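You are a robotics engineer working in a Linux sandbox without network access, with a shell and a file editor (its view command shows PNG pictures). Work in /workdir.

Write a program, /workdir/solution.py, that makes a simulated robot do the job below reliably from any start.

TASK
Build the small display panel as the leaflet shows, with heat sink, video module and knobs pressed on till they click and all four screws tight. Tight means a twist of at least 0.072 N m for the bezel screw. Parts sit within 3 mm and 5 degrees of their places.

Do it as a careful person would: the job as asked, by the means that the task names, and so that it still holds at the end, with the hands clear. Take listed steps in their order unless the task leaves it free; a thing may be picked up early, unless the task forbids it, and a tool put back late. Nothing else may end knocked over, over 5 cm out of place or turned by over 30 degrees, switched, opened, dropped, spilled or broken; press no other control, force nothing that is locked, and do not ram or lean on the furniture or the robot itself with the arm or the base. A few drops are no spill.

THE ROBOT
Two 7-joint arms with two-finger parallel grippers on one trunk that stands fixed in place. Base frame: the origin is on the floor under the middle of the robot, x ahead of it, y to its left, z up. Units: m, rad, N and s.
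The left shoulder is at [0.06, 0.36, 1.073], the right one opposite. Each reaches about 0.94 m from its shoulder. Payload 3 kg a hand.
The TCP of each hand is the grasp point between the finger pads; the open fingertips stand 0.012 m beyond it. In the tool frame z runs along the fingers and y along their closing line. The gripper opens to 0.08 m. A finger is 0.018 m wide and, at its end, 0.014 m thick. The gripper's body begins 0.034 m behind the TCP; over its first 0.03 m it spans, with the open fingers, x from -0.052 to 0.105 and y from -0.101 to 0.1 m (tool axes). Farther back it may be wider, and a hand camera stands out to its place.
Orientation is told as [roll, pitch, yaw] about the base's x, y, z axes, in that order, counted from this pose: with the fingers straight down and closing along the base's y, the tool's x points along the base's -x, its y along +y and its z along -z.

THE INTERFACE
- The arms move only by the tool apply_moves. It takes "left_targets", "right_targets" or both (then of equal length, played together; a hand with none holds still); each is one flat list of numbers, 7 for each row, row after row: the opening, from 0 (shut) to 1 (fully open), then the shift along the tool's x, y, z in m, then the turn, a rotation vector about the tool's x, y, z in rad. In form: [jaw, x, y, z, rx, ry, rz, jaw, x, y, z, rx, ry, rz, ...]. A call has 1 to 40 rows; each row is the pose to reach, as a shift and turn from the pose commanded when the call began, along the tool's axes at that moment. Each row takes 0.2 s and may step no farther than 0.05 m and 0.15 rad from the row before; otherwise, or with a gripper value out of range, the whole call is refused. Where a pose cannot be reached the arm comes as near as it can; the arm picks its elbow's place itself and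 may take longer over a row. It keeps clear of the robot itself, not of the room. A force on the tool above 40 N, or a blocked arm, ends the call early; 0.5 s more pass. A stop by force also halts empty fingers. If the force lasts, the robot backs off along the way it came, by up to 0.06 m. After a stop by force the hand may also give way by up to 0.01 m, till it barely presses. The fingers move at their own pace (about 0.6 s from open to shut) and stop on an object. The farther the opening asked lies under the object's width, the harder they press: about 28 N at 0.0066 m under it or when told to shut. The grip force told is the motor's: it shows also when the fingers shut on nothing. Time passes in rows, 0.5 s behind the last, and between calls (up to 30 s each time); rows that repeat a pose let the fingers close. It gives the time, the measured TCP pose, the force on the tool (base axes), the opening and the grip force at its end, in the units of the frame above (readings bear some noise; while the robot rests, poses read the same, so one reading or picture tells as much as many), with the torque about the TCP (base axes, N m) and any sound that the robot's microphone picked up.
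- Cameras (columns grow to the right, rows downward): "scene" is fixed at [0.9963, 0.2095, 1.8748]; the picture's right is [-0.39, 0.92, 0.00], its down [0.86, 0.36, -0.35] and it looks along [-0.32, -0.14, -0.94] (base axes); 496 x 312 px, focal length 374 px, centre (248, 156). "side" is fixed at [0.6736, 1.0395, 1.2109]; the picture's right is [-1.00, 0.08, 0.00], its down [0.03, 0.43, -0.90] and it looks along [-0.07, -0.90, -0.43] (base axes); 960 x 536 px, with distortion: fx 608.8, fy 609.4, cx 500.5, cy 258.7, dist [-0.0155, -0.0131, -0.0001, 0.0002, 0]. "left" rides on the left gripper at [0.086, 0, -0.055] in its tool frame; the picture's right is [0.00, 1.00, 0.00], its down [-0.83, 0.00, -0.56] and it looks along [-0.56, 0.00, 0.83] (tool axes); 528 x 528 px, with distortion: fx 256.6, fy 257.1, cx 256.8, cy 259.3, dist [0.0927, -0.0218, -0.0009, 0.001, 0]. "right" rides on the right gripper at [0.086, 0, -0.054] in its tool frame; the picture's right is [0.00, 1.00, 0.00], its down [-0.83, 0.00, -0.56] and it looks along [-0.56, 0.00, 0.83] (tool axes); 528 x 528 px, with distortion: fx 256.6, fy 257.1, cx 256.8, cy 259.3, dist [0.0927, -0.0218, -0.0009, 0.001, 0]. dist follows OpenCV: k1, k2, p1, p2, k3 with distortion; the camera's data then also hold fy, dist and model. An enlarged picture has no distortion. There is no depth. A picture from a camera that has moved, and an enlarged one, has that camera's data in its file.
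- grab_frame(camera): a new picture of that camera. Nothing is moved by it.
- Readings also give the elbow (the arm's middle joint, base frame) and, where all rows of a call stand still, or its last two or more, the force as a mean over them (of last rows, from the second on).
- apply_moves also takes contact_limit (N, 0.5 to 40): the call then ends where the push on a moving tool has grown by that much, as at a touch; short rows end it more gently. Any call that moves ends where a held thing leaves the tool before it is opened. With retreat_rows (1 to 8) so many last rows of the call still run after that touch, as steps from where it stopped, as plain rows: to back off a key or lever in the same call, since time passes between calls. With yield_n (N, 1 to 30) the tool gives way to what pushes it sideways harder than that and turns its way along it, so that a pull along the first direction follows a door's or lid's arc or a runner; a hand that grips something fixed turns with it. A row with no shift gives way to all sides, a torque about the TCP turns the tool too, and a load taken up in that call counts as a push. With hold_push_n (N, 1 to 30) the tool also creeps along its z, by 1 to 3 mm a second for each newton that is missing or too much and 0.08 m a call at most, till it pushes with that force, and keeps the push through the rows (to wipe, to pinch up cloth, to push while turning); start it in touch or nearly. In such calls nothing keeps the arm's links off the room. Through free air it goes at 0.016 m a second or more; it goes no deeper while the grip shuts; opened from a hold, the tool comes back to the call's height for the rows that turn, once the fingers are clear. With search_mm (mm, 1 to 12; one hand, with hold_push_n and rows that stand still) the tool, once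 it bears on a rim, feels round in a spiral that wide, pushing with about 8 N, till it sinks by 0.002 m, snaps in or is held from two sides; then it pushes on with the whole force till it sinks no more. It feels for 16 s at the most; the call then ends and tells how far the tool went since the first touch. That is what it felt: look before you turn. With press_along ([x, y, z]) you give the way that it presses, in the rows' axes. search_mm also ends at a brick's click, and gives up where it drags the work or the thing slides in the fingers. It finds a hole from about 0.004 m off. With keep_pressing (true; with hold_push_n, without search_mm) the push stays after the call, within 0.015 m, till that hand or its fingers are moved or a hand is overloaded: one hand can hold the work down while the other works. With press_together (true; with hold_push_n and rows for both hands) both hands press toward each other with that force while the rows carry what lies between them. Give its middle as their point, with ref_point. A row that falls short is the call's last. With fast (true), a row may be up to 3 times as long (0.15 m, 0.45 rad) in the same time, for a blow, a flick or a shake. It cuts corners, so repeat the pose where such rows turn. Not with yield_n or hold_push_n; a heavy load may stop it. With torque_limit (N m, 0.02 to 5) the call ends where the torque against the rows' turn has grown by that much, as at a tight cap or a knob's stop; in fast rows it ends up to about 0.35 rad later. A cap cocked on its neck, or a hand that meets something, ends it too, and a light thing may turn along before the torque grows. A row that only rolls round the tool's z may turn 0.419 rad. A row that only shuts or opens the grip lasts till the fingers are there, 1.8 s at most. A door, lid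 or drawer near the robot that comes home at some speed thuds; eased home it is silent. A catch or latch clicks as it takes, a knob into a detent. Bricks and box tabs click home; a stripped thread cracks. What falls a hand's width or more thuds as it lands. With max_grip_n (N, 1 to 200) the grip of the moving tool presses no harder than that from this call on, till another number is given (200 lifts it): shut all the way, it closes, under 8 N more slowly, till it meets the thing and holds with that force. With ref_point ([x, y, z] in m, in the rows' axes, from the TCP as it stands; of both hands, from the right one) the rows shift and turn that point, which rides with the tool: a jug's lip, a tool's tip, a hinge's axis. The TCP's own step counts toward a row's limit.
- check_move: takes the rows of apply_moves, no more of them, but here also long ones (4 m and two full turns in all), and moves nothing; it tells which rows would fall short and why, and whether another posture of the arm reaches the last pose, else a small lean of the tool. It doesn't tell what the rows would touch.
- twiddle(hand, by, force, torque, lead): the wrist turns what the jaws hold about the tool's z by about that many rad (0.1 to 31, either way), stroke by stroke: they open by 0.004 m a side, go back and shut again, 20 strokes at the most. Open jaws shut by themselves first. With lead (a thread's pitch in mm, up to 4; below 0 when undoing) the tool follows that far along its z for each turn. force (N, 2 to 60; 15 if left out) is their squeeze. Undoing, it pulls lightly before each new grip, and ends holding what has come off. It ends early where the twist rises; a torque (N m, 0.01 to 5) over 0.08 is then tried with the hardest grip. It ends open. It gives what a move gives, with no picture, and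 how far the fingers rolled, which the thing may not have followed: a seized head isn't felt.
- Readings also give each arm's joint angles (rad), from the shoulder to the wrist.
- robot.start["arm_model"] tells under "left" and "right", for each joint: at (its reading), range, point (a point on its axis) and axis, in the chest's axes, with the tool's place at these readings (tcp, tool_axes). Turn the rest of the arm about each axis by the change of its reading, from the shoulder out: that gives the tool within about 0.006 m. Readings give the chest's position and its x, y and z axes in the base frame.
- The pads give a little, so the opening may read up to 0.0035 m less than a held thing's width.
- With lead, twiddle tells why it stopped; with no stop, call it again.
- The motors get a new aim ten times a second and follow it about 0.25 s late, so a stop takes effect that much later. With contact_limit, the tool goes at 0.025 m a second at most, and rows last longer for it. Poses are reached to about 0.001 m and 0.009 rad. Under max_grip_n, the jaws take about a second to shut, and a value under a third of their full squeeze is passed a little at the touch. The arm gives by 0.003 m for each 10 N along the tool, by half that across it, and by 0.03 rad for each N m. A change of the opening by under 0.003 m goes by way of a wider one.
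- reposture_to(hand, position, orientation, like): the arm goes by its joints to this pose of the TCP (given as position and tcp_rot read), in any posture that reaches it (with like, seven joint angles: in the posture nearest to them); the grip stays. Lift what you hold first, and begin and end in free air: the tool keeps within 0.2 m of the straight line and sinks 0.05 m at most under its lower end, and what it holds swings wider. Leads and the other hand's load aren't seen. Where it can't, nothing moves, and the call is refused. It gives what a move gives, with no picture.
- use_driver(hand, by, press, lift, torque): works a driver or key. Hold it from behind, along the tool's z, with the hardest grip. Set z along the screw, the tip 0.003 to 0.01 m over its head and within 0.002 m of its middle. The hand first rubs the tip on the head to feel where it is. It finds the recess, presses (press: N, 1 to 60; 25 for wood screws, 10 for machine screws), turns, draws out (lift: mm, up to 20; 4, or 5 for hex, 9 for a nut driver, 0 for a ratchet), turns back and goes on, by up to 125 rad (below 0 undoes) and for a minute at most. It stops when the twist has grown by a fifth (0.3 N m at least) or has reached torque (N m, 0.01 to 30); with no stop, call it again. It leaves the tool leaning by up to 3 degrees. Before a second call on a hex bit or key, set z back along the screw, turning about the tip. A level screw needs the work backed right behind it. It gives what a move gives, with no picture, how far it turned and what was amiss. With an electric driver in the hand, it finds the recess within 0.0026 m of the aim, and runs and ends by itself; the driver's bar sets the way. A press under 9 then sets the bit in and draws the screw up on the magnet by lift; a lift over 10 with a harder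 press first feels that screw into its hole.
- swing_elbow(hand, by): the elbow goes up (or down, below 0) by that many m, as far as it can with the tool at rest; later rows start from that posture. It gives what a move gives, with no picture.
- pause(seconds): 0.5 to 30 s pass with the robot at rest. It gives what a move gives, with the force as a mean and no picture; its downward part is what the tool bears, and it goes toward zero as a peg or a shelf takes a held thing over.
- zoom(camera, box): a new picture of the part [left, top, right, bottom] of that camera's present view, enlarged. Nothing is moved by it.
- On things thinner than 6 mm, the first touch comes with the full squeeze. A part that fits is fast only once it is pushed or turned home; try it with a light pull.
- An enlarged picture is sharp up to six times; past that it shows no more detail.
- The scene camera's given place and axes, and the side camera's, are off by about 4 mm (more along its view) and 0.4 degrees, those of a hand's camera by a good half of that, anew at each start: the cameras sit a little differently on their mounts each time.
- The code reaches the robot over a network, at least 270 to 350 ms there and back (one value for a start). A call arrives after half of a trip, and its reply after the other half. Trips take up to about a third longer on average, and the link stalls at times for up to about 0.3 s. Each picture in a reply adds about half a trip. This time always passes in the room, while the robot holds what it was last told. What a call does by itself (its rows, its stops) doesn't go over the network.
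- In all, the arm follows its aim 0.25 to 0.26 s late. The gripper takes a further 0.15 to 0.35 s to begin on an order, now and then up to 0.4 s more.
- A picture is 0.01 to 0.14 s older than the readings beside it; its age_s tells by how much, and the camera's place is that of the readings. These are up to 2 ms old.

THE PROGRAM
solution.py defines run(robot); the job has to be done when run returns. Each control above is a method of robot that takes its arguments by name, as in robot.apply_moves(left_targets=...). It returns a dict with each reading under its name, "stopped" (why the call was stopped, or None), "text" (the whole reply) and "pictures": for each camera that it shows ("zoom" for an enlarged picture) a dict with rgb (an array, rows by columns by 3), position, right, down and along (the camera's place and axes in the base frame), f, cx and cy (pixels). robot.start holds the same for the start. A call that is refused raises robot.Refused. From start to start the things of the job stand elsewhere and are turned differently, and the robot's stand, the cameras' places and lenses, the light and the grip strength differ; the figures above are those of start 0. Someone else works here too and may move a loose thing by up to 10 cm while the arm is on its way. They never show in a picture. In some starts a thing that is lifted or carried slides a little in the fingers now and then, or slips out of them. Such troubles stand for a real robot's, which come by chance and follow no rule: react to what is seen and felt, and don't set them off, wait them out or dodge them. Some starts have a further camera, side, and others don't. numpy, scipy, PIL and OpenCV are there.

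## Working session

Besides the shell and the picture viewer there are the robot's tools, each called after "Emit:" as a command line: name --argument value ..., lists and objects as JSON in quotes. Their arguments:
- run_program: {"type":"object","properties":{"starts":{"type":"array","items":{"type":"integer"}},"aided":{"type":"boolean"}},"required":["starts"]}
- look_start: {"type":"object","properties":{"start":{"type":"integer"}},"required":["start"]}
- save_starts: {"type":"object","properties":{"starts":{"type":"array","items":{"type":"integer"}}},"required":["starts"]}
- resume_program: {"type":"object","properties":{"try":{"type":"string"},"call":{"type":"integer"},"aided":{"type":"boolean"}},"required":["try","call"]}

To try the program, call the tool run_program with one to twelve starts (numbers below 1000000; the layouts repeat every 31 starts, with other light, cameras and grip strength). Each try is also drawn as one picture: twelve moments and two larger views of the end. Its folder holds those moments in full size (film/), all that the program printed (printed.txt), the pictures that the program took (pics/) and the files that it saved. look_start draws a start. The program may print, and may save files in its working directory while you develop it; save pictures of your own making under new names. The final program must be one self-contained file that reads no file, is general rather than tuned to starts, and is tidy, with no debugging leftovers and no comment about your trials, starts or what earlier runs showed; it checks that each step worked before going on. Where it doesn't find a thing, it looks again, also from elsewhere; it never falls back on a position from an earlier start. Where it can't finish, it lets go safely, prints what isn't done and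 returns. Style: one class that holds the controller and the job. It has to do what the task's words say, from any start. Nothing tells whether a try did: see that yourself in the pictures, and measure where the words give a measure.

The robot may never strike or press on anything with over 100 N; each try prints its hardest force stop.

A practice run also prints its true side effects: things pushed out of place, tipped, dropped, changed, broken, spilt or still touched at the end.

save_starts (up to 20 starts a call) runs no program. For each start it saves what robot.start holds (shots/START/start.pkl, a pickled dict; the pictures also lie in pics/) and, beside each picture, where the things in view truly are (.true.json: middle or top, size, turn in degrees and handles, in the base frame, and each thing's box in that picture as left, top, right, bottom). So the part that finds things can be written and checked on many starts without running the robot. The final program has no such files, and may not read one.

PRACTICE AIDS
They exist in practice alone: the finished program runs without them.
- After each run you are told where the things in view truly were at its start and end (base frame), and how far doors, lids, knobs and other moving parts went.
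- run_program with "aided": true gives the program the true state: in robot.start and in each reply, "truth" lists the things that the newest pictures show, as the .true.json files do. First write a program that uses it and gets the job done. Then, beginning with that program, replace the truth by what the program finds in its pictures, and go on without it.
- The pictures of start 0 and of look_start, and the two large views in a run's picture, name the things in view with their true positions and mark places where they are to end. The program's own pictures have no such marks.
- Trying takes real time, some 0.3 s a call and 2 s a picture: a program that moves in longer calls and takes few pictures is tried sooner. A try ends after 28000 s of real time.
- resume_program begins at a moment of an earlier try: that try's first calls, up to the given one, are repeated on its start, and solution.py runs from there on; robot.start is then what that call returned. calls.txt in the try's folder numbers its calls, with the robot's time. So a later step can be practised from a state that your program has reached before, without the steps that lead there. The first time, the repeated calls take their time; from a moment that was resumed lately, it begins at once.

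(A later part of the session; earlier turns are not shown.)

Emit:
run_program --starts '[104,106,107,108,109,110,111,112,113,114,115,130]'

```text
start 104: the program ran to its end; ended at 1471 s after 666 calls; force stops 0; side effects: none; picture: runs/043_start104/film.png
truly, at the start (base frame, m): main board middle [0.61, 0.429, 0.758], turned -97.0 degrees; round speaker middle [0.544, -0.138, 0.747], turned -15.0 degrees; display module middle [0.689, 0.42, 0.758], turned -97.0 degrees; panel bezel middle [0.878, 0.455, 0.762], turned -109.0 degrees; heat sink middle [0.567, -0.237, 0.754], turned -7.0 degrees; video module middle [0.635, -0.038, 0.747], turned 36.0 degrees; bezel screw middle [0.537, -0.029, 0.748], turned 102.0 degrees; bezel screw middle [0.852, -0.086, 0.748], turned -122.0 degrees; bezel screw middle [0.648, 0.148, 0.743], turned -70.0 degrees; bezel screw middle [0.856, -0.359, 0.748], turned -179.0 degrees; control knob middle [0.572, -0.067, 0.749], turned -169.0 degrees; control knob middle [0.649, -0.384, 0.749], turned 79.0 degrees; display rest middle [0.649, 0.425, 0.746], turned -97.0 degrees; electric cross screwdriver middle [0.86, -0.191, 0.899], turned -78.0 degrees; small parts board middle [0.655, -0.24, 0.745], turned -90.0 degrees; way bar (green end pushed in: it drives in; red: o middle [0.856, -0.191, 0.848], slid to 0.005 (shut -0.005, open 0.005)
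truly, at the end (base frame, m): main board middle [0.745, 0.112, 0.768], turned -90.0 degrees; round speaker middle [0.745, 0.039, 0.765], turned 36.0 degrees; display module middle [0.745, 0.09, 0.789], turned -90.0 degrees; panel bezel middle [0.745, 0.091, 0.797], turned -90.0 degrees; heat sink middle [0.745, 0.13, 0.774], turned -90.0 degrees; video module middle [0.745, 0.089, 0.772], turned 90.0 degrees; bezel screw middle [0.787, -0.019, 0.797], turned -7.0 degrees; bezel screw middle [0.787, 0.199, 0.797], turned -116.0 degrees; bezel screw middle [0.703, 0.199, 0.797], turned 113.0 degrees; bezel screw middle [0.703, -0.019, 0.797], turned 174.0 degrees; control knob middle [0.745, -0.008, 0.811], turned -166.0 degrees; control knob middle [0.745, 0.188, 0.811], turned 80.0 degrees; display rest middle [0.649, 0.425, 0.746], turned -97.0 degrees; bezel rest middle [0.878, 0.455, 0.749], turned -109.0 degrees; small parts board middle [0.655, -0.24, 0.745], turned -90.0 degrees
truly, parts that move: way bar (green end pushed in: it drives in; red: o slides from -5 (shut) to 5 (open) mm: 5 at the start, 5 to 5 on the way, 5 at the end; electric cross screwdriver shaft turns from 0 (shut) to 360 (open) degrees: 0 at the start, -8224.2 to 0 on the way, -8224.2 at the end
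435 Setback: the screw is not where it was
666 The panel is built.
666 END pictures 167 real 2632 cpu 526

start 106: the program ran to its end; ended at 1153 s after 637 calls; force stops 0; side effects: none; picture: runs/043_start106/film.png
truly, at the start (base frame, m): main board middle [0.537, 0.307, 0.758], turned -92.0 degrees; round speaker middle [0.582, -0.341, 0.758], turned -104.0 degrees; display module middle [0.617, 0.305, 0.758], turned -92.0 degrees; panel bezel middle [0.755, 0.357, 0.762], turned -84.0 degrees; heat sink middle [0.526, -0.005, 0.746], turned -160.0 degrees; video module middle [0.539, -0.514, 0.747], turned 94.0 degrees; bezel screw middle [0.661, -0.477, 0.748], turned 153.0 degrees; bezel screw middle [0.55, -0.081, 0.748], turned 61.0 degrees; bezel screw middle [0.523, -0.166, 0.748], turned -94.0 degrees; bezel screw middle [0.725, -0.491, 0.748], turned -26.0 degrees; control knob middle [0.854, 0.029, 0.749], turned 119.0 degrees; control knob middle [0.564, -0.155, 0.749], turned 89.0 degrees; display rest middle [0.577, 0.306, 0.746], turned -92.0 degrees; panel housing middle [0.695, -0.01, 0.784], turned -90.0 degrees; small parts board middle [0.59, -0.329, 0.745], turned -88.0 degrees; electric cross screwdriver middle [0.832, -0.176, 0.899], turned -90.0 degrees
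truly, at the end (base frame, m): main board middle [0.695, 0.012, 0.768], turned -90.0 degrees; round speaker middle [0.695, -0.061, 0.765], turned -70.0 degrees; display module middle [0.695, -0.01, 0.789], turned -90.0 degrees; panel bezel middle [0.695, -0.01, 0.797], turned -90.0 degrees; heat sink middle [0.695, 0.03, 0.774], turned 180.0 degrees; video module middle [0.695, -0.011, 0.772], turned 90.0 degrees; bezel screw middle [0.654, 0.099, 0.797], turned 123.0 degrees; bezel screw middle [0.737, -0.119, 0.797], turned 29.0 degrees; bezel screw middle [0.738, 0.099, 0.797], turned -140.0 degrees; control knob middle [0.696, 0.088, 0.811], turned 54.0 degrees; control knob middle [0.695, -0.108, 0.811], turned 80.0 degrees; small parts board middle [0.59, -0.329, 0.745], turned -88.0 degrees; cross screwdriver middle [0.719, -0.338, 0.755], turned -83.0 degrees; bezel rest middle [0.755, 0.357, 0.749], turned -84.0 degrees; display rest middle [0.577, 0.306, 0.746], turned -92.0 degrees
truly, parts that move: way bar (green end pushed in: it drives in; red: o slides from -5 (shut) to 5 (open) mm: 5 at the start, 5 to 5 on the way, 5 at the end; electric cross screwdriver shaft turns from 0 (shut) to 360 (open) degrees: 0 at the start, -7914.2 to 0 on the way, -7914.2 at the end
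457 Setback: the bit does not land in the screw
590 Setback: the knob slipped out of the fingers
637 The panel is built.
637 END pictures 154 real 1542 cpu 115

start 107: the program ran to its end; ended at 1162 s after 622 calls; force stops 0; side effects: none; picture: runs/043_start107/film.png
truly, at the start (base frame, m): main board middle [0.598, 0.345, 0.758], turned -95.0 degrees; round speaker middle [0.684, -0.259, 0.758], turned 117.0 degrees; display module middle [0.677, 0.338, 0.758], turned -95.0 degrees; panel bezel middle [0.861, 0.359, 0.762], turned -114.0 degrees; heat sink middle [0.719, -0.552, 0.746], turned -25.0 degrees; video module middle [0.546, -0.402, 0.747], turned 157.0 degrees; bezel screw middle [0.625, -0.105, 0.748], turned -147.0 degrees; bezel screw middle [0.585, -0.135, 0.748], turned -178.0 degrees; bezel screw middle [0.569, -0.193, 0.748], turned 111.0 degrees; bezel screw middle [0.619, -0.53, 0.748], turned 11.0 degrees; control knob middle [0.601, 0.012, 0.749], turned -107.0 degrees; control knob middle [0.726, -0.426, 0.76], turned -147.0 degrees; display rest middle [0.637, 0.341, 0.746], turned -95.0 degrees; small parts board middle [0.655, -0.34, 0.745], turned -90.0 degrees; panel housing middle [0.745, -0.01, 0.784], turned -90.0 degrees; electric cross screwdriver middle [0.868, -0.271, 0.899], turned -104.0 degrees
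truly, at the end (base frame, m): main board middle [0.746, 0.013, 0.768], turned -90.0 degrees; round speaker middle [0.745, -0.06, 0.765], turned 133.0 degrees; display module middle [0.746, -0.01, 0.789], turned -90.0 degrees; panel bezel middle [0.745, -0.009, 0.797], turned -90.0 degrees; heat sink middle [0.746, 0.031, 0.774], turned 0.0 degrees; video module middle [0.746, -0.01, 0.772], turned -90.0 degrees; bezel screw middle [0.787, -0.119, 0.797], turned 153.0 degrees; bezel screw middle [0.787, 0.099, 0.797], turned 157.0 degrees; bezel screw middle [0.703, -0.118, 0.797], turned 46.0 degrees; bezel screw middle [0.703, 0.1, 0.797], turned -2.0 degrees; control knob middle [0.745, 0.088, 0.811], turned -128.0 degrees; control knob middle [0.745, -0.108, 0.811], turned -120.0 degrees; display rest middle [0.637, 0.341, 0.746], turned -95.0 degrees; small parts board middle [0.655, -0.34, 0.745], turned -90.0 degrees; electric cross screwdriver middle [0.869, -0.27, 0.899], turned -104.0 degrees; cross screwdriver middle [0.786, -0.329, 0.755], turned -91.0 degrees
truly, parts that move: way bar (green end pushed in: it drives in; red: o slides from -5 (shut) to 5 (open) mm: 5 at the start, 5 to 5 on the way, 5 at the end; electric cross screwdriver shaft turns from 0 (shut) to 360 (open) degrees: 0 at the start, -7901.4 to 0 on the way, -7901.4 at the end
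203 Setback: the speaker has moved
207 Setback: the speaker is not where it was
509 Setback: the bit does not land in the screw
622 The panel is built.
622 END pictures 155 real 1560 cpu 120

start 108: the program ran to its end; ended at 1091 s after 584 calls; force stops 0; side effects: none; picture: runs/043_start108/film.png
truly, at the start (base frame, m): main board middle [0.539, 0.406, 0.758], turned -91.0 degrees; round speaker middle [0.59, -0.348, 0.758], turned -26.0 degrees; display module middle [0.619, 0.405, 0.758], turned -91.0 degrees; panel bezel middle [0.793, 0.426, 0.762], turned -86.0 degrees; heat sink middle [0.709, -0.415, 0.746], turned 84.0 degrees; video module middle [0.526, -0.409, 0.747], turned 134.0 degrees; bezel screw middle [0.578, -0.042, 0.748], turned -127.0 degrees; bezel screw middle [0.819, 0.006, 0.748], turned -176.0 degrees; bezel screw middle [0.637, -0.081, 0.748], turned -44.0 degrees; bezel screw middle [0.503, -0.234, 0.748], turned 65.0 degrees; control knob middle [0.557, 0.09, 0.749], turned -151.0 degrees; control knob middle [0.555, 0.007, 0.749], turned 139.0 degrees; small parts board middle [0.605, -0.24, 0.745], turned -90.0 degrees; electric cross screwdriver middle [0.873, -0.21, 0.899], turned -118.0 degrees; cross screwdriver middle [0.752, -0.269, 0.755], turned -102.0 degrees; way bar (green end pushed in: it drives in; red: o middle [0.868, -0.208, 0.848], slid to 0.005 (shut -0.005, open 0.005)
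truly, at the end (base frame, m): main board middle [0.696, 0.112, 0.768], turned -90.0 degrees; round speaker middle [0.696, 0.039, 0.765], turned 2.0 degrees; display module middle [0.695, 0.09, 0.789], turned -90.0 degrees; panel bezel middle [0.696, 0.09, 0.797], turned -90.0 degrees; heat sink middle [0.696, 0.13, 0.774], turned 90.0 degrees; video module middle [0.696, 0.089, 0.772], turned -90.0 degrees; bezel screw middle [0.737, 0.199, 0.797], turned -148.0 degrees; bezel screw middle [0.653, 0.199, 0.797], turned -115.0 degrees; bezel screw middle [0.738, -0.019, 0.797], turned -103.0 degrees; bezel screw middle [0.654, -0.019, 0.797], turned 41.0 degrees; control knob middle [0.696, -0.008, 0.811], turned 169.0 degrees; control knob middle [0.695, 0.188, 0.811], turned 120.0 degrees; display rest middle [0.579, 0.405, 0.746], turned -91.0 degrees; bezel rest middle [0.793, 0.426, 0.749], turned -86.0 degrees; small parts board middle [0.605, -0.24, 0.745], turned -90.0 degrees; cross screwdriver middle [0.752, -0.269, 0.755], turned -102.0 degrees
truly, parts that move: way bar (green end pushed in: it drives in; red: o slides from -5 (shut) to 5 (open) mm: 5 at the start, 5 to 5 on the way, 5 at the end; electric cross screwdriver shaft turns from 0 (shut) to 360 (open) degrees: 0 at the start, -8008.3 to 0 on the way, -8008.3 at the end
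584 The panel is built.
584 END pictures 144 real 1448 cpu 125

start 109: the program ran to its end; ended at 1208 s after 632 calls; force stops 0; side effects: none; picture: runs/043_start109/film.png
truly, at the start (base frame, m): main board middle [0.627, 0.288, 0.758], turned -91.0 degrees; round speaker middle [0.627, -0.488, 0.747], turned -152.0 degrees; display module middle [0.707, 0.286, 0.758], turned -91.0 degrees; panel bezel middle [0.825, 0.36, 0.762], turned -89.0 degrees; heat sink middle [0.549, -0.395, 0.746], turned 117.0 degrees; video module middle [0.568, -0.087, 0.747], turned 171.0 degrees; bezel screw middle [0.597, -0.043, 0.748], turned -154.0 degrees; bezel screw middle [0.551, -0.145, 0.748], turned -153.0 degrees; bezel screw middle [0.758, -0.537, 0.748], turned 158.0 degrees; bezel screw middle [0.647, -0.063, 0.748], turned -59.0 degrees; control knob middle [0.867, 0.068, 0.749], turned 147.0 degrees; control knob middle [0.638, -0.43, 0.76], turned -69.0 degrees; small parts board middle [0.655, -0.34, 0.745], turned -90.0 degrees; panel housing middle [0.745, -0.01, 0.784], turned -90.0 degrees; electric cross screwdriver middle [0.913, -0.328, 0.899], turned -110.0 degrees; cross screwdriver middle [0.773, -0.388, 0.755], turned -86.0 degrees
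truly, at the end (base frame, m): main board middle [0.745, 0.012, 0.768], turned -90.0 degrees; round speaker middle [0.744, -0.062, 0.765], turned -111.0 degrees; display module middle [0.744, -0.01, 0.789], turned -90.0 degrees; panel bezel middle [0.744, -0.011, 0.797], turned -90.0 degrees; heat sink middle [0.745, 0.03, 0.774], turned 180.0 degrees; video module middle [0.745, -0.011, 0.772], turned -90.0 degrees; bezel screw middle [0.788, 0.099, 0.797], turned 109.0 degrees; bezel screw middle [0.702, -0.119, 0.797], turned 118.0 degrees; bezel screw middle [0.704, 0.099, 0.797], turned 139.0 degrees; bezel screw middle [0.786, -0.119, 0.797], turned 97.0 degrees; control knob middle [0.746, 0.088, 0.811], turned 47.0 degrees; control knob middle [0.744, -0.108, 0.811], turned -43.0 degrees; small parts board middle [0.655, -0.34, 0.745], turned -90.0 degrees; cross screwdriver middle [0.773, -0.388, 0.755], turned -86.0 degrees; display rest middle [0.667, 0.287, 0.746], turned -91.0 degrees; electric cross screwdriver middle [0.915, -0.328, 0.899], turned -109.0 degrees
truly, parts that move: way bar (green end pushed in: it drives in; red: o slides from -5 (shut) to 5 (open) mm: 5 at the start, 5 to 5 on the way, 5 at the end; electric cross screwdriver shaft turns from 0 (shut) to 360 (open) degrees: 0 at the start, -9431.1 to 0 on the way, -9431.1 at the end
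632 The panel is built.
632 END pictures 149 real 1730 cpu 173

start 110: the program ran to its end; ended at 1540 s after 894 calls; force stops 0; side effects: none; picture: runs/043_start110/film.png
truly, at the start (base frame, m): main board middle [0.542, 0.455, 0.758], turned -95.0 degrees; round speaker middle [0.682, -0.391, 0.747], turned 107.0 degrees; display module middle [0.622, 0.448, 0.758], turned -95.0 degrees; panel bezel middle [0.782, 0.379, 0.762], turned -86.0 degrees; heat sink middle [0.541, -0.002, 0.746], turned 64.0 degrees; video module middle [0.655, -0.107, 0.747], turned 170.0 degrees; bezel screw middle [0.501, -0.258, 0.748], turned 150.0 degrees; bezel screw middle [0.599, -0.004, 0.748], turned 101.0 degrees; bezel screw middle [0.561, -0.443, 0.748], turned -49.0 degrees; bezel screw middle [0.591, -0.398, 0.748], turned 11.0 degrees; control knob middle [0.563, -0.083, 0.749], turned 92.0 degrees; control knob middle [0.489, -0.388, 0.749], turned -38.0 degrees; small parts board middle [0.605, -0.24, 0.745], turned -90.0 degrees; electric cross screwdriver middle [0.834, -0.235, 0.899], turned -103.0 degrees; panel housing middle [0.695, 0.09, 0.784], turned -90.0 degrees; cross screwdriver middle [0.743, -0.238, 0.755], turned -90.0 degrees
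truly, at the end (base frame, m): main board middle [0.695, 0.111, 0.768], turned -90.0 degrees; round speaker middle [0.696, 0.038, 0.765], turned 145.0 degrees; display module middle [0.695, 0.089, 0.789], turned -90.0 degrees; panel bezel middle [0.695, 0.089, 0.797], turned -90.0 degrees; heat sink middle [0.695, 0.129, 0.774], turned 90.0 degrees; video module middle [0.695, 0.088, 0.772], turned 90.0 degrees; bezel screw middle [0.738, 0.198, 0.797], turned 172.0 degrees; bezel screw middle [0.737, -0.02, 0.797], turned -48.0 degrees; bezel screw middle [0.654, 0.199, 0.797], turned -98.0 degrees; bezel screw middle [0.653, -0.019, 0.797], turned -32.0 degrees; control knob middle [0.695, -0.008, 0.811], turned 98.0 degrees; control knob middle [0.696, 0.188, 0.811], turned -28.0 degrees; display rest middle [0.582, 0.451, 0.746], turned -95.0 degrees; bezel rest middle [0.782, 0.379, 0.749], turned -86.0 degrees; electric cross screwdriver middle [0.836, -0.234, 0.899], turned -104.0 degrees; small parts board middle [0.605, -0.24, 0.745], turned -90.0 degrees
truly, parts that move: way bar (green end pushed in: it drives in; red: o slides from -5 (shut) to 5 (open) mm: 5 at the start, 5 to 5 on the way, 5 at the end; electric cross screwdriver shaft turns from 0 (shut) to 360 (open) degrees: 0 at the start, -7855.5 to 0 on the way, -7855.5 at the end
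892 GAVE UP ('knob',)
894 Not done: fit knob 2
894 END pictures 214 real 2091 cpu 191

start 111: the program ran to its end; ended at 1045 s after 570 calls; force stops 0; side effects: none; picture: runs/043_start111/film.png
truly, at the start (base frame, m): main board middle [0.565, 0.249, 0.758], turned -80.0 degrees; round speaker middle [0.55, -0.147, 0.747], turned -175.0 degrees; display module middle [0.644, 0.263, 0.758], turned -80.0 degrees; panel bezel middle [0.789, 0.252, 0.762], turned -86.0 degrees; heat sink middle [0.847, -0.052, 0.746], turned 114.0 degrees; video module middle [0.83, -0.246, 0.747], turned 51.0 degrees; bezel screw middle [0.493, -0.115, 0.748], turned 155.0 degrees; bezel screw middle [0.521, -0.259, 0.748], turned 79.0 degrees; bezel screw middle [0.718, -0.249, 0.748], turned -90.0 degrees; bezel screw middle [0.64, -0.264, 0.748], turned -102.0 degrees; control knob middle [0.656, -0.382, 0.76], turned 178.0 degrees; control knob middle [0.541, -0.446, 0.76], turned 116.0 degrees; panel housing middle [0.695, -0.06, 0.784], turned -90.0 degrees; display rest middle [0.604, 0.256, 0.746], turned -80.0 degrees; small parts board middle [0.615, -0.408, 0.745], turned -90.0 degrees; cross screwdriver middle [0.753, -0.401, 0.755], turned -93.0 degrees
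truly, at the end (base frame, m): main board middle [0.696, -0.038, 0.768], turned -90.0 degrees; round speaker middle [0.695, -0.111, 0.765], turned -147.0 degrees; display module middle [0.695, -0.06, 0.789], turned -90.0 degrees; panel bezel middle [0.696, -0.06, 0.797], turned -90.0 degrees; heat sink middle [0.696, -0.02, 0.774], turned 0.0 degrees; video module middle [0.695, -0.061, 0.772], turned 90.0 degrees; bezel screw middle [0.653, 0.05, 0.797], turned 67.0 degrees; bezel screw middle [0.653, -0.168, 0.797], turned 8.0 degrees; bezel screw middle [0.737, -0.168, 0.797], turned -167.0 degrees; bezel screw middle [0.737, 0.05, 0.797], turned -157.0 degrees; control knob middle [0.695, -0.157, 0.811], turned -170.0 degrees; control knob middle [0.695, 0.039, 0.811], turned 152.0 degrees; electric cross screwdriver middle [0.845, -0.393, 0.899], turned -76.0 degrees; small parts board middle [0.615, -0.408, 0.745], turned -90.0 degrees; way bar (green end pushed in: it drives in; red: o middle [0.839, -0.394, 0.849], slid to 0.005 (shut -0.005, open 0.005); cross screwdriver middle [0.753, -0.401, 0.755], turned -93.0 degrees
truly, parts that move: way bar (green end pushed in: it drives in; red: o slides from -5 (shut) to 5 (open) mm: 5 at the start, 5 to 5 on the way, 5 at the end; electric cross screwdriver shaft turns from 0 (shut) to 360 (open) degrees: 0 at the start, -8021.3 to 0 on the way, -8021.3 at the end
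570 The panel is built.
570 END pictures 142 real 1457 cpu 119

start 112: the program ran to its end; ended at 1744 s after 986 calls; force stops 0; side effects: none; picture: runs/043_start112/film.png
truly, at the start (base frame, m): main board middle [0.562, 0.508, 0.758], turned -84.0 degrees; round speaker middle [0.675, -0.176, 0.758], turned -157.0 degrees; display module middle [0.641, 0.516, 0.758], turned -84.0 degrees; panel bezel middle [0.825, 0.499, 0.762], turned -84.0 degrees; heat sink middle [0.524, 0.152, 0.746], turned 161.0 degrees; video module middle [0.546, -0.002, 0.747], turned -130.0 degrees; bezel screw middle [0.703, -0.37, 0.748], turned 68.0 degrees; bezel screw middle [0.788, -0.317, 0.748], turned -118.0 degrees; bezel screw middle [0.495, -0.171, 0.748], turned 25.0 degrees; control knob middle [0.541, -0.343, 0.749], turned 62.0 degrees; control knob middle [0.516, -0.114, 0.756], turned 178.0 degrees; display rest middle [0.601, 0.512, 0.746], turned -84.0 degrees; small parts board middle [0.605, -0.19, 0.745], turned -90.0 degrees; panel housing middle [0.695, 0.14, 0.784], turned -90.0 degrees; cross screwdriver middle [0.732, -0.19, 0.755], turned -90.0 degrees; electric cross screwdriver middle [0.856, -0.188, 0.899], turned -95.0 degrees
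truly, at the end (base frame, m): main board middle [0.695, 0.162, 0.768], turned -90.0 degrees; round speaker middle [0.695, 0.089, 0.765], turned -136.0 degrees; display module middle [0.695, 0.14, 0.789], turned -90.0 degrees; panel bezel middle [0.695, 0.14, 0.797], turned -90.0 degrees; heat sink middle [0.695, 0.18, 0.774], turned -179.0 degrees; video module middle [0.695, 0.139, 0.772], turned -90.0 degrees; bezel screw middle [0.652, 0.249, 0.797], turned 13.0 degrees; bezel screw middle [0.654, 0.031, 0.797], turned -156.0 degrees; bezel screw middle [0.738, 0.031, 0.797], turned -45.0 degrees; control knob middle [0.696, 0.042, 0.811], turned 118.0 degrees; control knob middle [0.516, -0.114, 0.756], turned 178.0 degrees; display rest middle [0.601, 0.512, 0.746], turned -84.0 degrees; bezel rest middle [0.825, 0.499, 0.749], turned -84.0 degrees
truly, parts that move: way bar (green end pushed in: it drives in; red: o slides from -5 (shut) to 5 (open) mm: 5 at the start, 5 to 5 on the way, 5 at the end; electric cross screwdriver shaft turns from 0 (shut) to 360 (open) degrees: 0 at the start, -8112.9 to 0 on the way, -8112.9 at the end
527 Setback: the knob has moved
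531 Setback: the knob is not where it was
592 Setback: the knob slipped out of the fingers
638 Setback: the knob slipped out of the fingers
710 Setback: the knob slipped out of the fingers
745 Setback: the knob slipped out of the fingers
862 Setback: the knob slipped out of the fingers
895 Setback: the knob slipped out of the fingers
984 GAVE UP ('knob',)
986 Not done: fit knob 1, fit knob 2
986 END pictures 281 real 2749 cpu 380

start 113: the program ran to its end; ended at 7372 s after 3955 calls; force stops 0; side effects: none; picture: runs/043_start113/film.png
truly, at the start (base frame, m): main board middle [0.669, 0.449, 0.758], turned -88.0 degrees; round speaker middle [0.691, -0.185, 0.758], turned 165.0 degrees; display module middle [0.749, 0.452, 0.758], turned -88.0 degrees; panel bezel middle [0.906, 0.408, 0.762], turned -84.0 degrees; heat sink middle [0.849, -0.417, 0.746], turned 41.0 degrees; video module middle [0.609, -0.328, 0.748], turned 21.0 degrees; bezel screw middle [0.693, -0.062, 0.748], turned 108.0 degrees; bezel screw middle [0.654, -0.069, 0.748], turned 42.0 degrees; bezel screw middle [0.701, 0.1, 0.748], turned -15.0 degrees; bezel screw middle [0.626, -0.373, 0.748], turned -97.0 degrees; control knob middle [0.649, 0.055, 0.749], turned -96.0 degrees; control knob middle [0.692, -0.434, 0.749], turned 133.0 degrees; small parts board middle [0.705, -0.24, 0.745], turned -90.0 degrees; electric cross screwdriver middle [0.964, -0.209, 0.899], turned -83.0 degrees; display rest middle [0.709, 0.451, 0.746], turned -88.0 degrees; cross screwdriver middle [0.833, -0.204, 0.755], turned -85.0 degrees
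truly, at the end (base frame, m): main board middle [0.795, 0.112, 0.768], turned -89.0 degrees; round speaker middle [0.795, 0.04, 0.765], turned 129.0 degrees; display module middle [0.795, 0.09, 0.789], turned -90.0 degrees; panel bezel middle [0.795, 0.091, 0.797], turned -90.0 degrees; heat sink middle [0.795, 0.13, 0.774], turned 0.0 degrees; video module middle [0.795, 0.089, 0.772], turned 91.0 degrees; bezel screw middle [0.836, 0.2, 0.801], turned -174.0 degrees; bezel screw middle [0.753, -0.019, 0.801], turned 53.0 degrees; bezel screw middle [0.986, 0.162, 0.743], turned -51.0 degrees; bezel screw middle [0.837, -0.018, 0.801], turned -63.0 degrees; control knob middle [0.649, 0.055, 0.749], turned -96.0 degrees; control knob middle [0.692, -0.434, 0.749], turned 133.0 degrees; display rest middle [0.709, 0.451, 0.746], turned -88.0 degrees; small parts board middle [0.705, -0.24, 0.745], turned -90.0 degrees
truly, parts that move: way bar (green end pushed in: it drives in; red: o slides from -5 (shut) to 5 (open) mm: 5 at the start, 5 to 5 on the way, 5 at the end; electric cross screwdriver shaft turns from 0 (shut) to 360 (open) degrees: 0 at the start, 0 to 0 on the way, 0 at the end
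304 Setback: the bezel is not to be got at
321 Setback: the bezel is not to be got at
338 Setback: the bezel is not to be got at
355 Setback: the bezel is not to be got at
487 Setback: the screw slipped out of the fingers
763 Setback: the screw is not to be got at
930 Setback: the screw is not to be got at
1088 Setback: the screw is not to be got at
1247 Setback: the screw is not to be got at
1393 Setback: the screw is not to be got at
1548 Setback: the screw is not to be got at
1723 Setback: the screw is not to be got at
1892 Setback: the screw is not to be got at
1903 Setback: the screw is not to be got at
1914 Setback: the screw is not to be got at
2071 Setback: the screw is not to be got at
2228 Setback: the screw is not to be got at
2393 Setback: the screw is not to be got at
2404 Setback: the screw is not to be got at
2570 Setback: the screw is not to be got at
2710 Setback: the screw is not where it was
2913 Setback: the screw has moved
2919 Setback: the screw is not where it was
3113 Setback: the screw is not to be got at
3269 Setback: the screw is not to be got at
3424 Setback: the screw is not to be got at
3586 Setback: the screw is not to be got at
3753 Setback: the screw is not to be got at
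3952 Setback: the screw is not to be got at
3952 GAVE UP ('screw',)
3955 Not done: fit screw 4, tighten screw 1, tighten screw 2, tighten screw 3, tighten screw 4, put the driver back, fit knob 1, fit knob 2
3955 END pictures 1477 real 9093 cpu 2373

start 114: the program ran to its end; ended at 1438 s after 812 calls; force stops 0; side effects: none; picture: runs/043_start114/film.png
truly, at the start (base frame, m): main board middle [0.567, 0.28, 0.758], turned -95.0 degrees; round speaker middle [0.578, -0.294, 0.758], turned -127.0 degrees; display module middle [0.647, 0.273, 0.758], turned -95.0 degrees; panel bezel middle [0.782, 0.237, 0.762], turned -85.0 degrees; heat sink middle [0.517, -0.453, 0.754], turned -17.0 degrees; video module middle [0.571, -0.552, 0.747], turned 8.0 degrees; bezel screw middle [0.498, -0.151, 0.748], turned 145.0 degrees; bezel screw middle [0.614, -0.232, 0.748], turned -81.0 degrees; bezel screw middle [0.588, -0.199, 0.748], turned -116.0 degrees; bezel screw middle [0.774, -0.236, 0.748], turned -80.0 degrees; control knob middle [0.627, -0.582, 0.749], turned -107.0 degrees; control knob middle [0.656, -0.405, 0.76], turned 70.0 degrees; display rest middle [0.607, 0.277, 0.746], turned -95.0 degrees; small parts board middle [0.605, -0.39, 0.745], turned -90.0 degrees; panel housing middle [0.695, -0.06, 0.784], turned -90.0 degrees; bezel rest middle [0.782, 0.237, 0.749], turned -85.0 degrees
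truly, at the end (base frame, m): main board middle [0.695, -0.037, 0.768], turned -90.0 degrees; round speaker middle [0.695, -0.111, 0.765], turned -108.0 degrees; display module middle [0.695, -0.059, 0.789], turned -90.0 degrees; panel bezel middle [0.694, -0.059, 0.797], turned -90.0 degrees; heat sink middle [0.695, -0.019, 0.774], turned 90.0 degrees; video module middle [0.695, -0.06, 0.772], turned 90.0 degrees; bezel screw middle [0.737, 0.049, 0.797], turned -130.0 degrees; bezel screw middle [0.653, 0.049, 0.797], turned -154.0 degrees; control knob middle [0.695, 0.038, 0.811], turned -26.0 degrees; control knob middle [0.695, -0.158, 0.811], turned 94.0 degrees; small parts board middle [0.605, -0.39, 0.745], turned -90.0 degrees; cross screwdriver middle [0.771, -0.422, 0.755], turned -75.0 degrees; electric cross screwdriver middle [0.893, -0.351, 0.899], turned -127.0 degrees; way bar (green end pushed in: it drives in; red: o middle [0.89, -0.348, 0.848], slid to 0.005 (shut -0.005, open 0.005); display rest middle [0.607, 0.277, 0.746], turned -95.0 degrees; electric cross screwdriver shaft middle [0.894, -0.35, 0.795], turned to -7836.1 degrees (shut 0.0, open 360.0)
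truly, parts that move: way bar (green end pushed in: it drives in; red: o slides from -5 (shut) to 5 (open) mm: 5 at the start, 5 to 5 on the way, 5 at the end; electric cross screwdriver shaft turns from 0 (shut) to 360 (open) degrees: 0 at the start, -7836.2 to 0 on the way, -7836.1 at the end
745 Setback: the knob has moved
749 Setback: the knob is not where it was
812 The panel is built.
812 END pictures 212 real 2089 cpu 168

start 115: the program ran to its end; ended at 6783 s after 3791 calls; force stops 0; side effects: none; picture: runs/043_start115/film.png
truly, at the start (base frame, m): main board middle [0.516, 0.334, 0.758], turned -86.0 degrees; round speaker middle [0.627, -0.309, 0.758], turned 117.0 degrees; display module middle [0.596, 0.339, 0.758], turned -86.0 degrees; panel bezel middle [0.736, 0.359, 0.762], turned -93.0 degrees; heat sink middle [0.795, -0.117, 0.746], turned -77.0 degrees; video module middle [0.554, -0.206, 0.75], turned 170.0 degrees; bezel screw middle [0.46, -0.088, 0.748], turned -45.0 degrees; bezel screw middle [0.8, -0.205, 0.748], turned -165.0 degrees; bezel screw middle [0.532, -0.134, 0.748], turned -79.0 degrees; bezel screw middle [0.631, -0.508, 0.748], turned 41.0 degrees; control knob middle [0.506, -0.345, 0.76], turned -36.0 degrees; control knob middle [0.547, -0.516, 0.749], turned -160.0 degrees; electric cross screwdriver middle [0.776, -0.326, 0.899], turned -65.0 degrees; display rest middle [0.556, 0.337, 0.746], turned -86.0 degrees; small parts board middle [0.561, -0.331, 0.745], turned -90.0 degrees; way bar (green end pushed in: it drives in; red: o middle [0.772, -0.328, 0.848], slid to 0.005 (shut -0.005, open 0.005)
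truly, at the end (base frame, m): main board middle [0.645, 0.013, 0.768], turned -90.0 degrees; round speaker middle [0.645, -0.06, 0.765], turned 143.0 degrees; display module middle [0.644, -0.009, 0.789], turned -90.0 degrees; panel bezel middle [0.645, -0.009, 0.797], turned -90.0 degrees; heat sink middle [0.645, 0.031, 0.774], turned 0.0 degrees; video module middle [0.645, -0.01, 0.772], turned 90.0 degrees; bezel screw middle [0.687, 0.1, 0.801], turned -55.0 degrees; bezel screw middle [0.603, 0.099, 0.801], turned -99.0 degrees; bezel screw middle [0.687, -0.118, 0.801], turned -87.0 degrees; control knob middle [0.498, -0.345, 0.76], turned -38.0 degrees; control knob middle [0.547, -0.516, 0.749], turned -160.0 degrees; electric cross screwdriver middle [0.776, -0.326, 0.899], turned -65.0 degrees; way bar (green end pushed in: it drives in; red: o middle [0.772, -0.328, 0.848], slid to 0.005 (shut -0.005, open 0.005); display rest middle [0.556, 0.337, 0.746], turned -86.0 degrees; cross screwdriver middle [0.671, -0.344, 0.755], turned -94.0 degrees; small parts board middle [0.553, -0.333, 0.745], turned -92.0 degrees
truly, parts that move: way bar (green end pushed in: it drives in; red: o slides from -5 (shut) to 5 (open) mm: 5 at the start, 5 to 5 on the way, 5 at the end; electric cross screwdriver shaft turns from 0 (shut) to 360 (open) degrees: 0 at the start, 0 to 0 on the way, 0 at the end
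259 Setback: the display slipped out of the fingers
366 Setback: the screw slipped out of the fingers
525 Setback: the screw is not to be got at
822 Setback: the screw is not where it was
1073 Setback: the screw is not where it was
1323 Setback: the screw is not where it was
1550 Setback: the screw is not where it was
1778 Setback: the screw is not where it was
1984 Setback: the screw is not where it was
2195 Setback: the screw is not where it was
2422 Setback: the right hand has no clear way
2428 Setback: the screw is not to be got at
2678 Setback: the screw is not where it was
2928 Setback: the screw is not where it was
3177 Setback: the screw is not where it was
3392 Setback: the screw is not where it was
3611 Setback: the screw is not to be got at
3789 Setback: the screw is not where it was
3789 GAVE UP ('screw',)
3791 Not done: fit screw 4, tighten screw 1, tighten screw 2, tighten screw 3, tighten screw 4, put the driver back, fit knob 1, fit knob 2
3791 END pictures 1367 real 8873 cpu 2465

start 130: the program ran to its end; ended at 1355 s after 690 calls; force stops 0; side effects: none; picture: runs/043_start130/film.png
truly, at the start (base frame, m): main board middle [0.618, 0.404, 0.758], turned -92.0 degrees; round speaker middle [0.621, 0.026, 0.747], turned 40.0 degrees; display module middle [0.698, 0.401, 0.758], turned -92.0 degrees; panel bezel middle [0.837, 0.467, 0.762], turned -87.0 degrees; heat sink middle [0.856, -0.091, 0.746], turned 136.0 degrees; video module middle [0.613, -0.047, 0.747], turned 108.0 degrees; bezel screw middle [0.574, -0.105, 0.748], turned 145.0 degrees; bezel screw middle [0.729, -0.424, 0.748], turned -131.0 degrees; bezel screw middle [0.662, -0.467, 0.748], turned -21.0 degrees; bezel screw middle [0.764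, -0.285, 0.748], turned 92.0 degrees; control knob middle [0.895, 0.085, 0.749], turned -35.0 degrees; control knob middle [0.733, -0.115, 0.749], turned 166.0 degrees; display rest middle [0.658, 0.403, 0.746], turned -92.0 degrees; panel housing middle [0.745, 0.09, 0.784], turned -90.0 degrees
truly, at the end (base frame, m): main board middle [0.745, 0.113, 0.768], turned -90.0 degrees; round speaker middle [0.745, 0.04, 0.765], turned -9.0 degrees; display module middle [0.745, 0.091, 0.789], turned -90.0 degrees; panel bezel middle [0.745, 0.09, 0.797], turned -90.0 degrees; heat sink middle [0.746, 0.131, 0.774], turned 90.0 degrees; video module middle [0.745, 0.09, 0.772], turned 90.0 degrees; bezel screw middle [0.788, 0.199, 0.797], turned 85.0 degrees; bezel screw middle [0.703, -0.018, 0.797], turned 172.0 degrees; bezel screw middle [0.704, 0.2, 0.797], turned -90.0 degrees; bezel screw middle [0.787, -0.019, 0.797], turned 13.0 degrees; control knob middle [0.746, 0.188, 0.811], turned 111.0 degrees; control knob middle [0.745, -0.008, 0.811], turned 171.0 degrees; display rest middle [0.658, 0.403, 0.746], turned -92.0 degrees; bezel rest middle [0.837, 0.467, 0.749], turned -87.0 degrees; small parts board middle [0.655, -0.24, 0.745], turned -90.0 degrees
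truly, parts that move: way bar (green end pushed in: it drives in; red: o slides from -5 (shut) to 5 (open) mm: 5 at the start, 5 to 5 on the way, 5 at the end; electric cross screwdriver shaft turns from 0 (shut) to 360 (open) degrees: 0 at the start, -7939 to 0 on the way, -7939 at the end
690 The panel is built.
690 END pictures 167 real 1957 cpu 195
```

```bash
cd /workdir/dev; ./lg 043_start110 520 600 150 | grep -v -E "gauge|saved"; echo; ./lg 043_start112 520 720 150 | grep -v -E "gauge|saved"
```

```text
 529  954 look driver right ok q0.97 e8.1 rel (325.5 137.8 -8.0 y165.8 t0.8)  
 535  963 look knob right ok q0.87 e4.9 rel (170.8 -132.8 -13.7 y97.7 t1.2)  
 535  963 plan knob right w30 cost -0.5 grip 0 pick [-0.8 -0.9 -5.7] 
 539  967    .mv right 4 z 761.1 F [ 0.4  0.9 -0.4] w 37.1   
 540  972 close_on w 28.3 hover q0.90 e4.4 off [-0.43 0.18 -0.41|0.2 -0.1 0.1] 
 544  977 has_slid knob False q0.88 e4.0 [-1.40 0.17 0.94|-1.0 -1.3 -0.3]  at [-0. -0.  1.] 
 547  980    .mv right 3 z 833.9 F [0.  0.2 0.5] w 28.3  r6 touch 
 548  982    .mv right 10 z 823.7 F [-4.6 -1.6  8.6] w 28.3 snap  
 556  995 look knob right ok q0.69 e3.6 rel (98.3 0.9 48.5 y170.7 t2.2)  
 557  995 plan knob left w30 cost 4.1 grip 0 pick [-1.7 -1.3  5.8] 
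 563 1009    .mv left 3 z 833.3 F [0.3 0.7 0.7] w 0.1  r9 touch 
 564 1012    .mv left 7.0 z 833.2 F [-3.   1.5  6.3] w 0.1   
 565 1016 press_home True 
 573 1028 look knob right ok q0.87 e4.7 rel (477.2 -208.5 -13.7 y79.4 t0.9)  
 573 1028 plan knob right w30 cost 2.2 grip 15 pick [  8.  -11.5  -7. ] 
 577 1033    .mv right 4 z 762.3 F [0.3 0.5 0. ] w 36.7   
 578 1038 close_on w 28.2 hover q0.94 e4.8 off [0.22 -0.08 -0.26|-0.1 -0.1 -0.0] 
 583 1048 has_slid knob False q0.88 e3.6 [-1.08 -0.43 0.46|0.6 -1.1 1.3]  at [ 11. -11. -41.] 
 586 1050    .mv right 3 z 836.6 F [ 0.3  0.  -0.2] w 28.2  r5 touch 
 587 1052    .mv right 10 z 836.1 F [ 1.6 -1.5 10.9] w 28.2   
 588 1055    .mv right 10 3 z 827.2 F [-0.2 -1.1  2.8] w 28.2  r8 sank 
 599 1077 look knob left ok q0.65 e3.1 rel (-98.5 -2.2 48.1 y84.9 t3.1)  
 600 1077 plan knob left w30 cost 3.8 grip 0 pick [ 2.9 -1.  -4.8] 

 524 1030 look knob right ok q0.82 e4.5 rel (486.2 -152.2 -13.9 y86.2 t0.4)  
 524 1030 plan knob right w30 cost -1.0 grip 0 pick [-0.4 -0.1 -5.8] 
 527 1035 !! install the knob has moved
 531 1040 look knob right NO q0.17 e0.0 rel (486.2 -152.2 -13.9 y86.2 t0.4)  
 531 1040 !! install the knob is not where it was
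 540 1051 look knob right ok q0.87 e4.8 rel (569.0 -168.1 -13.7 y79.9 t0.9)  
 540 1051 hunt knob -> knob (525.3 -426.8 740.2 y-10.2 t0.9) 
 544 1056 look knob right ok q0.91 e6.3 rel (568.9 -168.3 -13.9 y79.6 t0.3)  
 544 1056 plan knob right w30 cost -1.0 grip 0 pick [ 0.2 -0.2 -2.3] 
 548 1060    .mv right 4 z 761.2 F [-0.7  0.2  0.7] w 36.7   
 549 1065 close_on w 28.4 hover q0.96 e4.9 off [-0.64 -0.04 -0.16|-0.0 0.0 0.2] 
 554 1074 has_slid knob False q0.89 e4.1 [-0.52 -0.11 0.67|-0.3 -0.6 -4.7]  at [-0. -0. -3.] 
 557 1077    .mv right 3 z 835.7 F [ 0.1 -0.4  0.6] w 28.4  r4 touch 
 558 1078    .mv right 10 z 835.5 F [0.  1.6 9.8] w 28.4   
 559 1081    .mv right 10 3 z 823.3 F [-1.   0.5  0.5] w 28.3  r8 sank 
 567 1096 look knob right ok q0.78 e4.7 rel (100.2 0.7 46.4 y155.6 t0.6)  
 568 1096 plan knob left w30 cost 3.9 grip 0 pick [ 0.6 -0.   2.5] 
 575 1113    .mv left 3 z 832.9 F [-0.3 -0.4  0. ] w 0.2 snap r9 touch 
 576 1116    .mv left 20 z 832.6 F [-8.1  4.9 20.5] w 0.2   
 577 1120 press_home False 
 583 1127 look knob left ok q0.68 e3.5 rel (97.7 0.7 47.0 y162.1 t5.4)  
 584 1127 plan knob left w30 cost 0.2 grip 0 pick [ 4.7 -2.6 -6.1] 
 588 1134    .mv left 4 z 822.1 F [ 0.6 -0.3  0.4] w 36.7   
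 589 1139 close_on w 28.5 hover q0.63 e2.0 off [-0.02 0.84 0.22|-0.0 0.0 0.0] 
 590 1139    .mv left z 836.3 F [ 0.2  5.9 -4.6] w 28.5   
 592 1141    .mv left z 855.2 F [-0.7  1.8  1. ] w 0.0  r6 the held thing left the tool 
 592 1144 !! install the knob slipped out of the fingers
 599 1151 look knob left ok q0.72 e4.0 rel (100.2 -0.1 46.8 y83.3 t1.0)  
 599 1151 hunt knob -> knob (695.1 41.1 800.8 y-6.6 t1.0) 
 603 1159 look knob left ok q0.64 e2.9 rel (100.4 -0.5 46.1 y86.1 t2.3)  
 604 1159 plan knob left w30 cost 4.0 grip 0 pick [-1.8  1.5 -7.2] 
 608 1166    .mv left 3 z 833.3 F [0.5 0.3 0.6] w 0.0  r7 touch 
 609 1169    .mv left 20 z 832.9 F [-7.7  5.1 19.2] w 0.0   
 610 1173 press_home False 
 616 1179 look knob left ok q0.71 e3.8 rel (100.1 1.2 46.5 y100.2 t1.4)  
 617 1179 plan knob left w30 cost 3.9 grip 0 pick [-1.3  0.7  7. ] 
 621 1188    .mv left 3 z 832.9 F [-0.3  0.2  0.5] w 0.0  r7 touch 
 622 1190    .mv left 20 z 832.7 F [-9.8  3.9 20.9] w 0.0   
 623 1194 press_home False 
 629 1201 look knob left ok q0.66 e3.3 rel (96.8 1.4 47.4 y86.9 t8.0)  
 630 1201 plan knob left w30 cost 0.4 grip 0 pick [ 6.8 -4.2 -6. ] 
 634 1208    .mv left 4 z 822.8 F [ 0.3 -0.1  0.1] w 37.1   
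 635 1214 close_on w 28.6 hover q0.52 e1.1 off [0.60 0.43 0.76|0.2 -0.2 -0.1] 
 636 1214    .mv left z 836.3 F [ 1.   4.5 -5.8] w 28.3   
 638 1215    .mv left z 857.5 F [ 0.5  1.6 -0.2] w 0.0  r7 the held thing left the tool 
 638 1218 !! install the knob slipped out of the fingers
 645 1225 look knob left ok q0.74 e4.2 rel (99.3 -0.1 47.0 y98.0 t0.9)  
 645 1225 hunt knob -> knob (694.9 42.2 800.9 y8.1 t0.9) 
 649 1232 look knob left ok q0.74 e4.2 rel (99.5 -0.0 46.8 y98.3 t1.5)  
 650 1232 plan knob left w30 cost 3.9 grip 0 pick [-1.5  0.1  4.9] 
 654 1239    .mv left 3 z 833.3 F [ 0.3  0.4 -0.4] w 0.0  r8 touch 
 655 1242    .mv left 20 z 833.0 F [-6.8  2.7 17.3] w 0.0   
 656 1246 press_home False 
 662 1252 look knob left ok q0.67 e3.3 rel (98.4 1.5 47.0 y109.6 t3.1)  
 663 1252 plan knob left w30 cost 4.0 grip 0 pick [ 2.7 -1.5  1. ] 
 667 1261    .mv left 3 z 833.8 F [0.2 0.4 0.6] w 0.0  r8 touch 
 668 1263    .mv left 20 z 833.6 F [-9.9  3.9 18.4] w 0.0   
 669 1267 press_home False 
 675 1274 look knob left ok q0.65 e3.0 rel (97.4 0.4 49.0 y106.4 t2.2)  
 676 1274 plan knob left w30 cost 4.0 grip 0 pick [ 2.1 -0.7 -2.3] 
 680 1282    .mv left 3 z 833.3 F [ 0.7 -0.4  0.5] w 0.0  r8 touch 
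 681 1285    .mv left 20 z 833.0 F [-7.6  5.9 20.4] w 0.0   
 682 1289 press_home False 
 688 1295 look knob left ok q0.70 e3.6 rel (99.1 0.3 46.7 y114.6 t1.4)  
 689 1295 plan knob left w30 cost 3.9 grip 0 pick [-1.1  0.9  6.2] 
 693 1303    .mv left 3 z 833.1 F [-0.4 -0.1  0.2] w 0.0  r8 touch 
 694 1306    .mv left 20 z 832.8 F [-8.7  5.6 20.9] w 0.0   
 695 1310 press_home False 
 701 1316 look knob left ok q0.67 e3.3 rel (98.8 1.6 47.0 y87.7 t4.8)  
 702 1316 plan knob left w30 cost 0.2 grip 0 pick [ 1.8 -4.5 -5.5] 
 706 1323    .mv left 4 z 821.2 F [0.3 0.4 0.6] w 36.9   
 707 1328 close_on w 28.5 hover q0.71 e2.7 off [0.69 -0.10 -1.13|0.2 -0.1 -0.1] 
 708 1328    .mv left z 838.0 F [-2.4  4.3 -4.1] w 28.7   
 710 1330    .mv left z 855.8 F [0.4 1.5 0.5] w 0.0  r6 the held thing left the tool 
 710 1332 !! install the knob slipped out of the fingers
 719 1342 look knob left ok q0.76 e4.5 rel (100.0 0.1 47.1 y84.2 t1.2)  
 719 1342 hunt knob -> knob (695.2 41.4 801.0 y-5.8 t1.2) 
```

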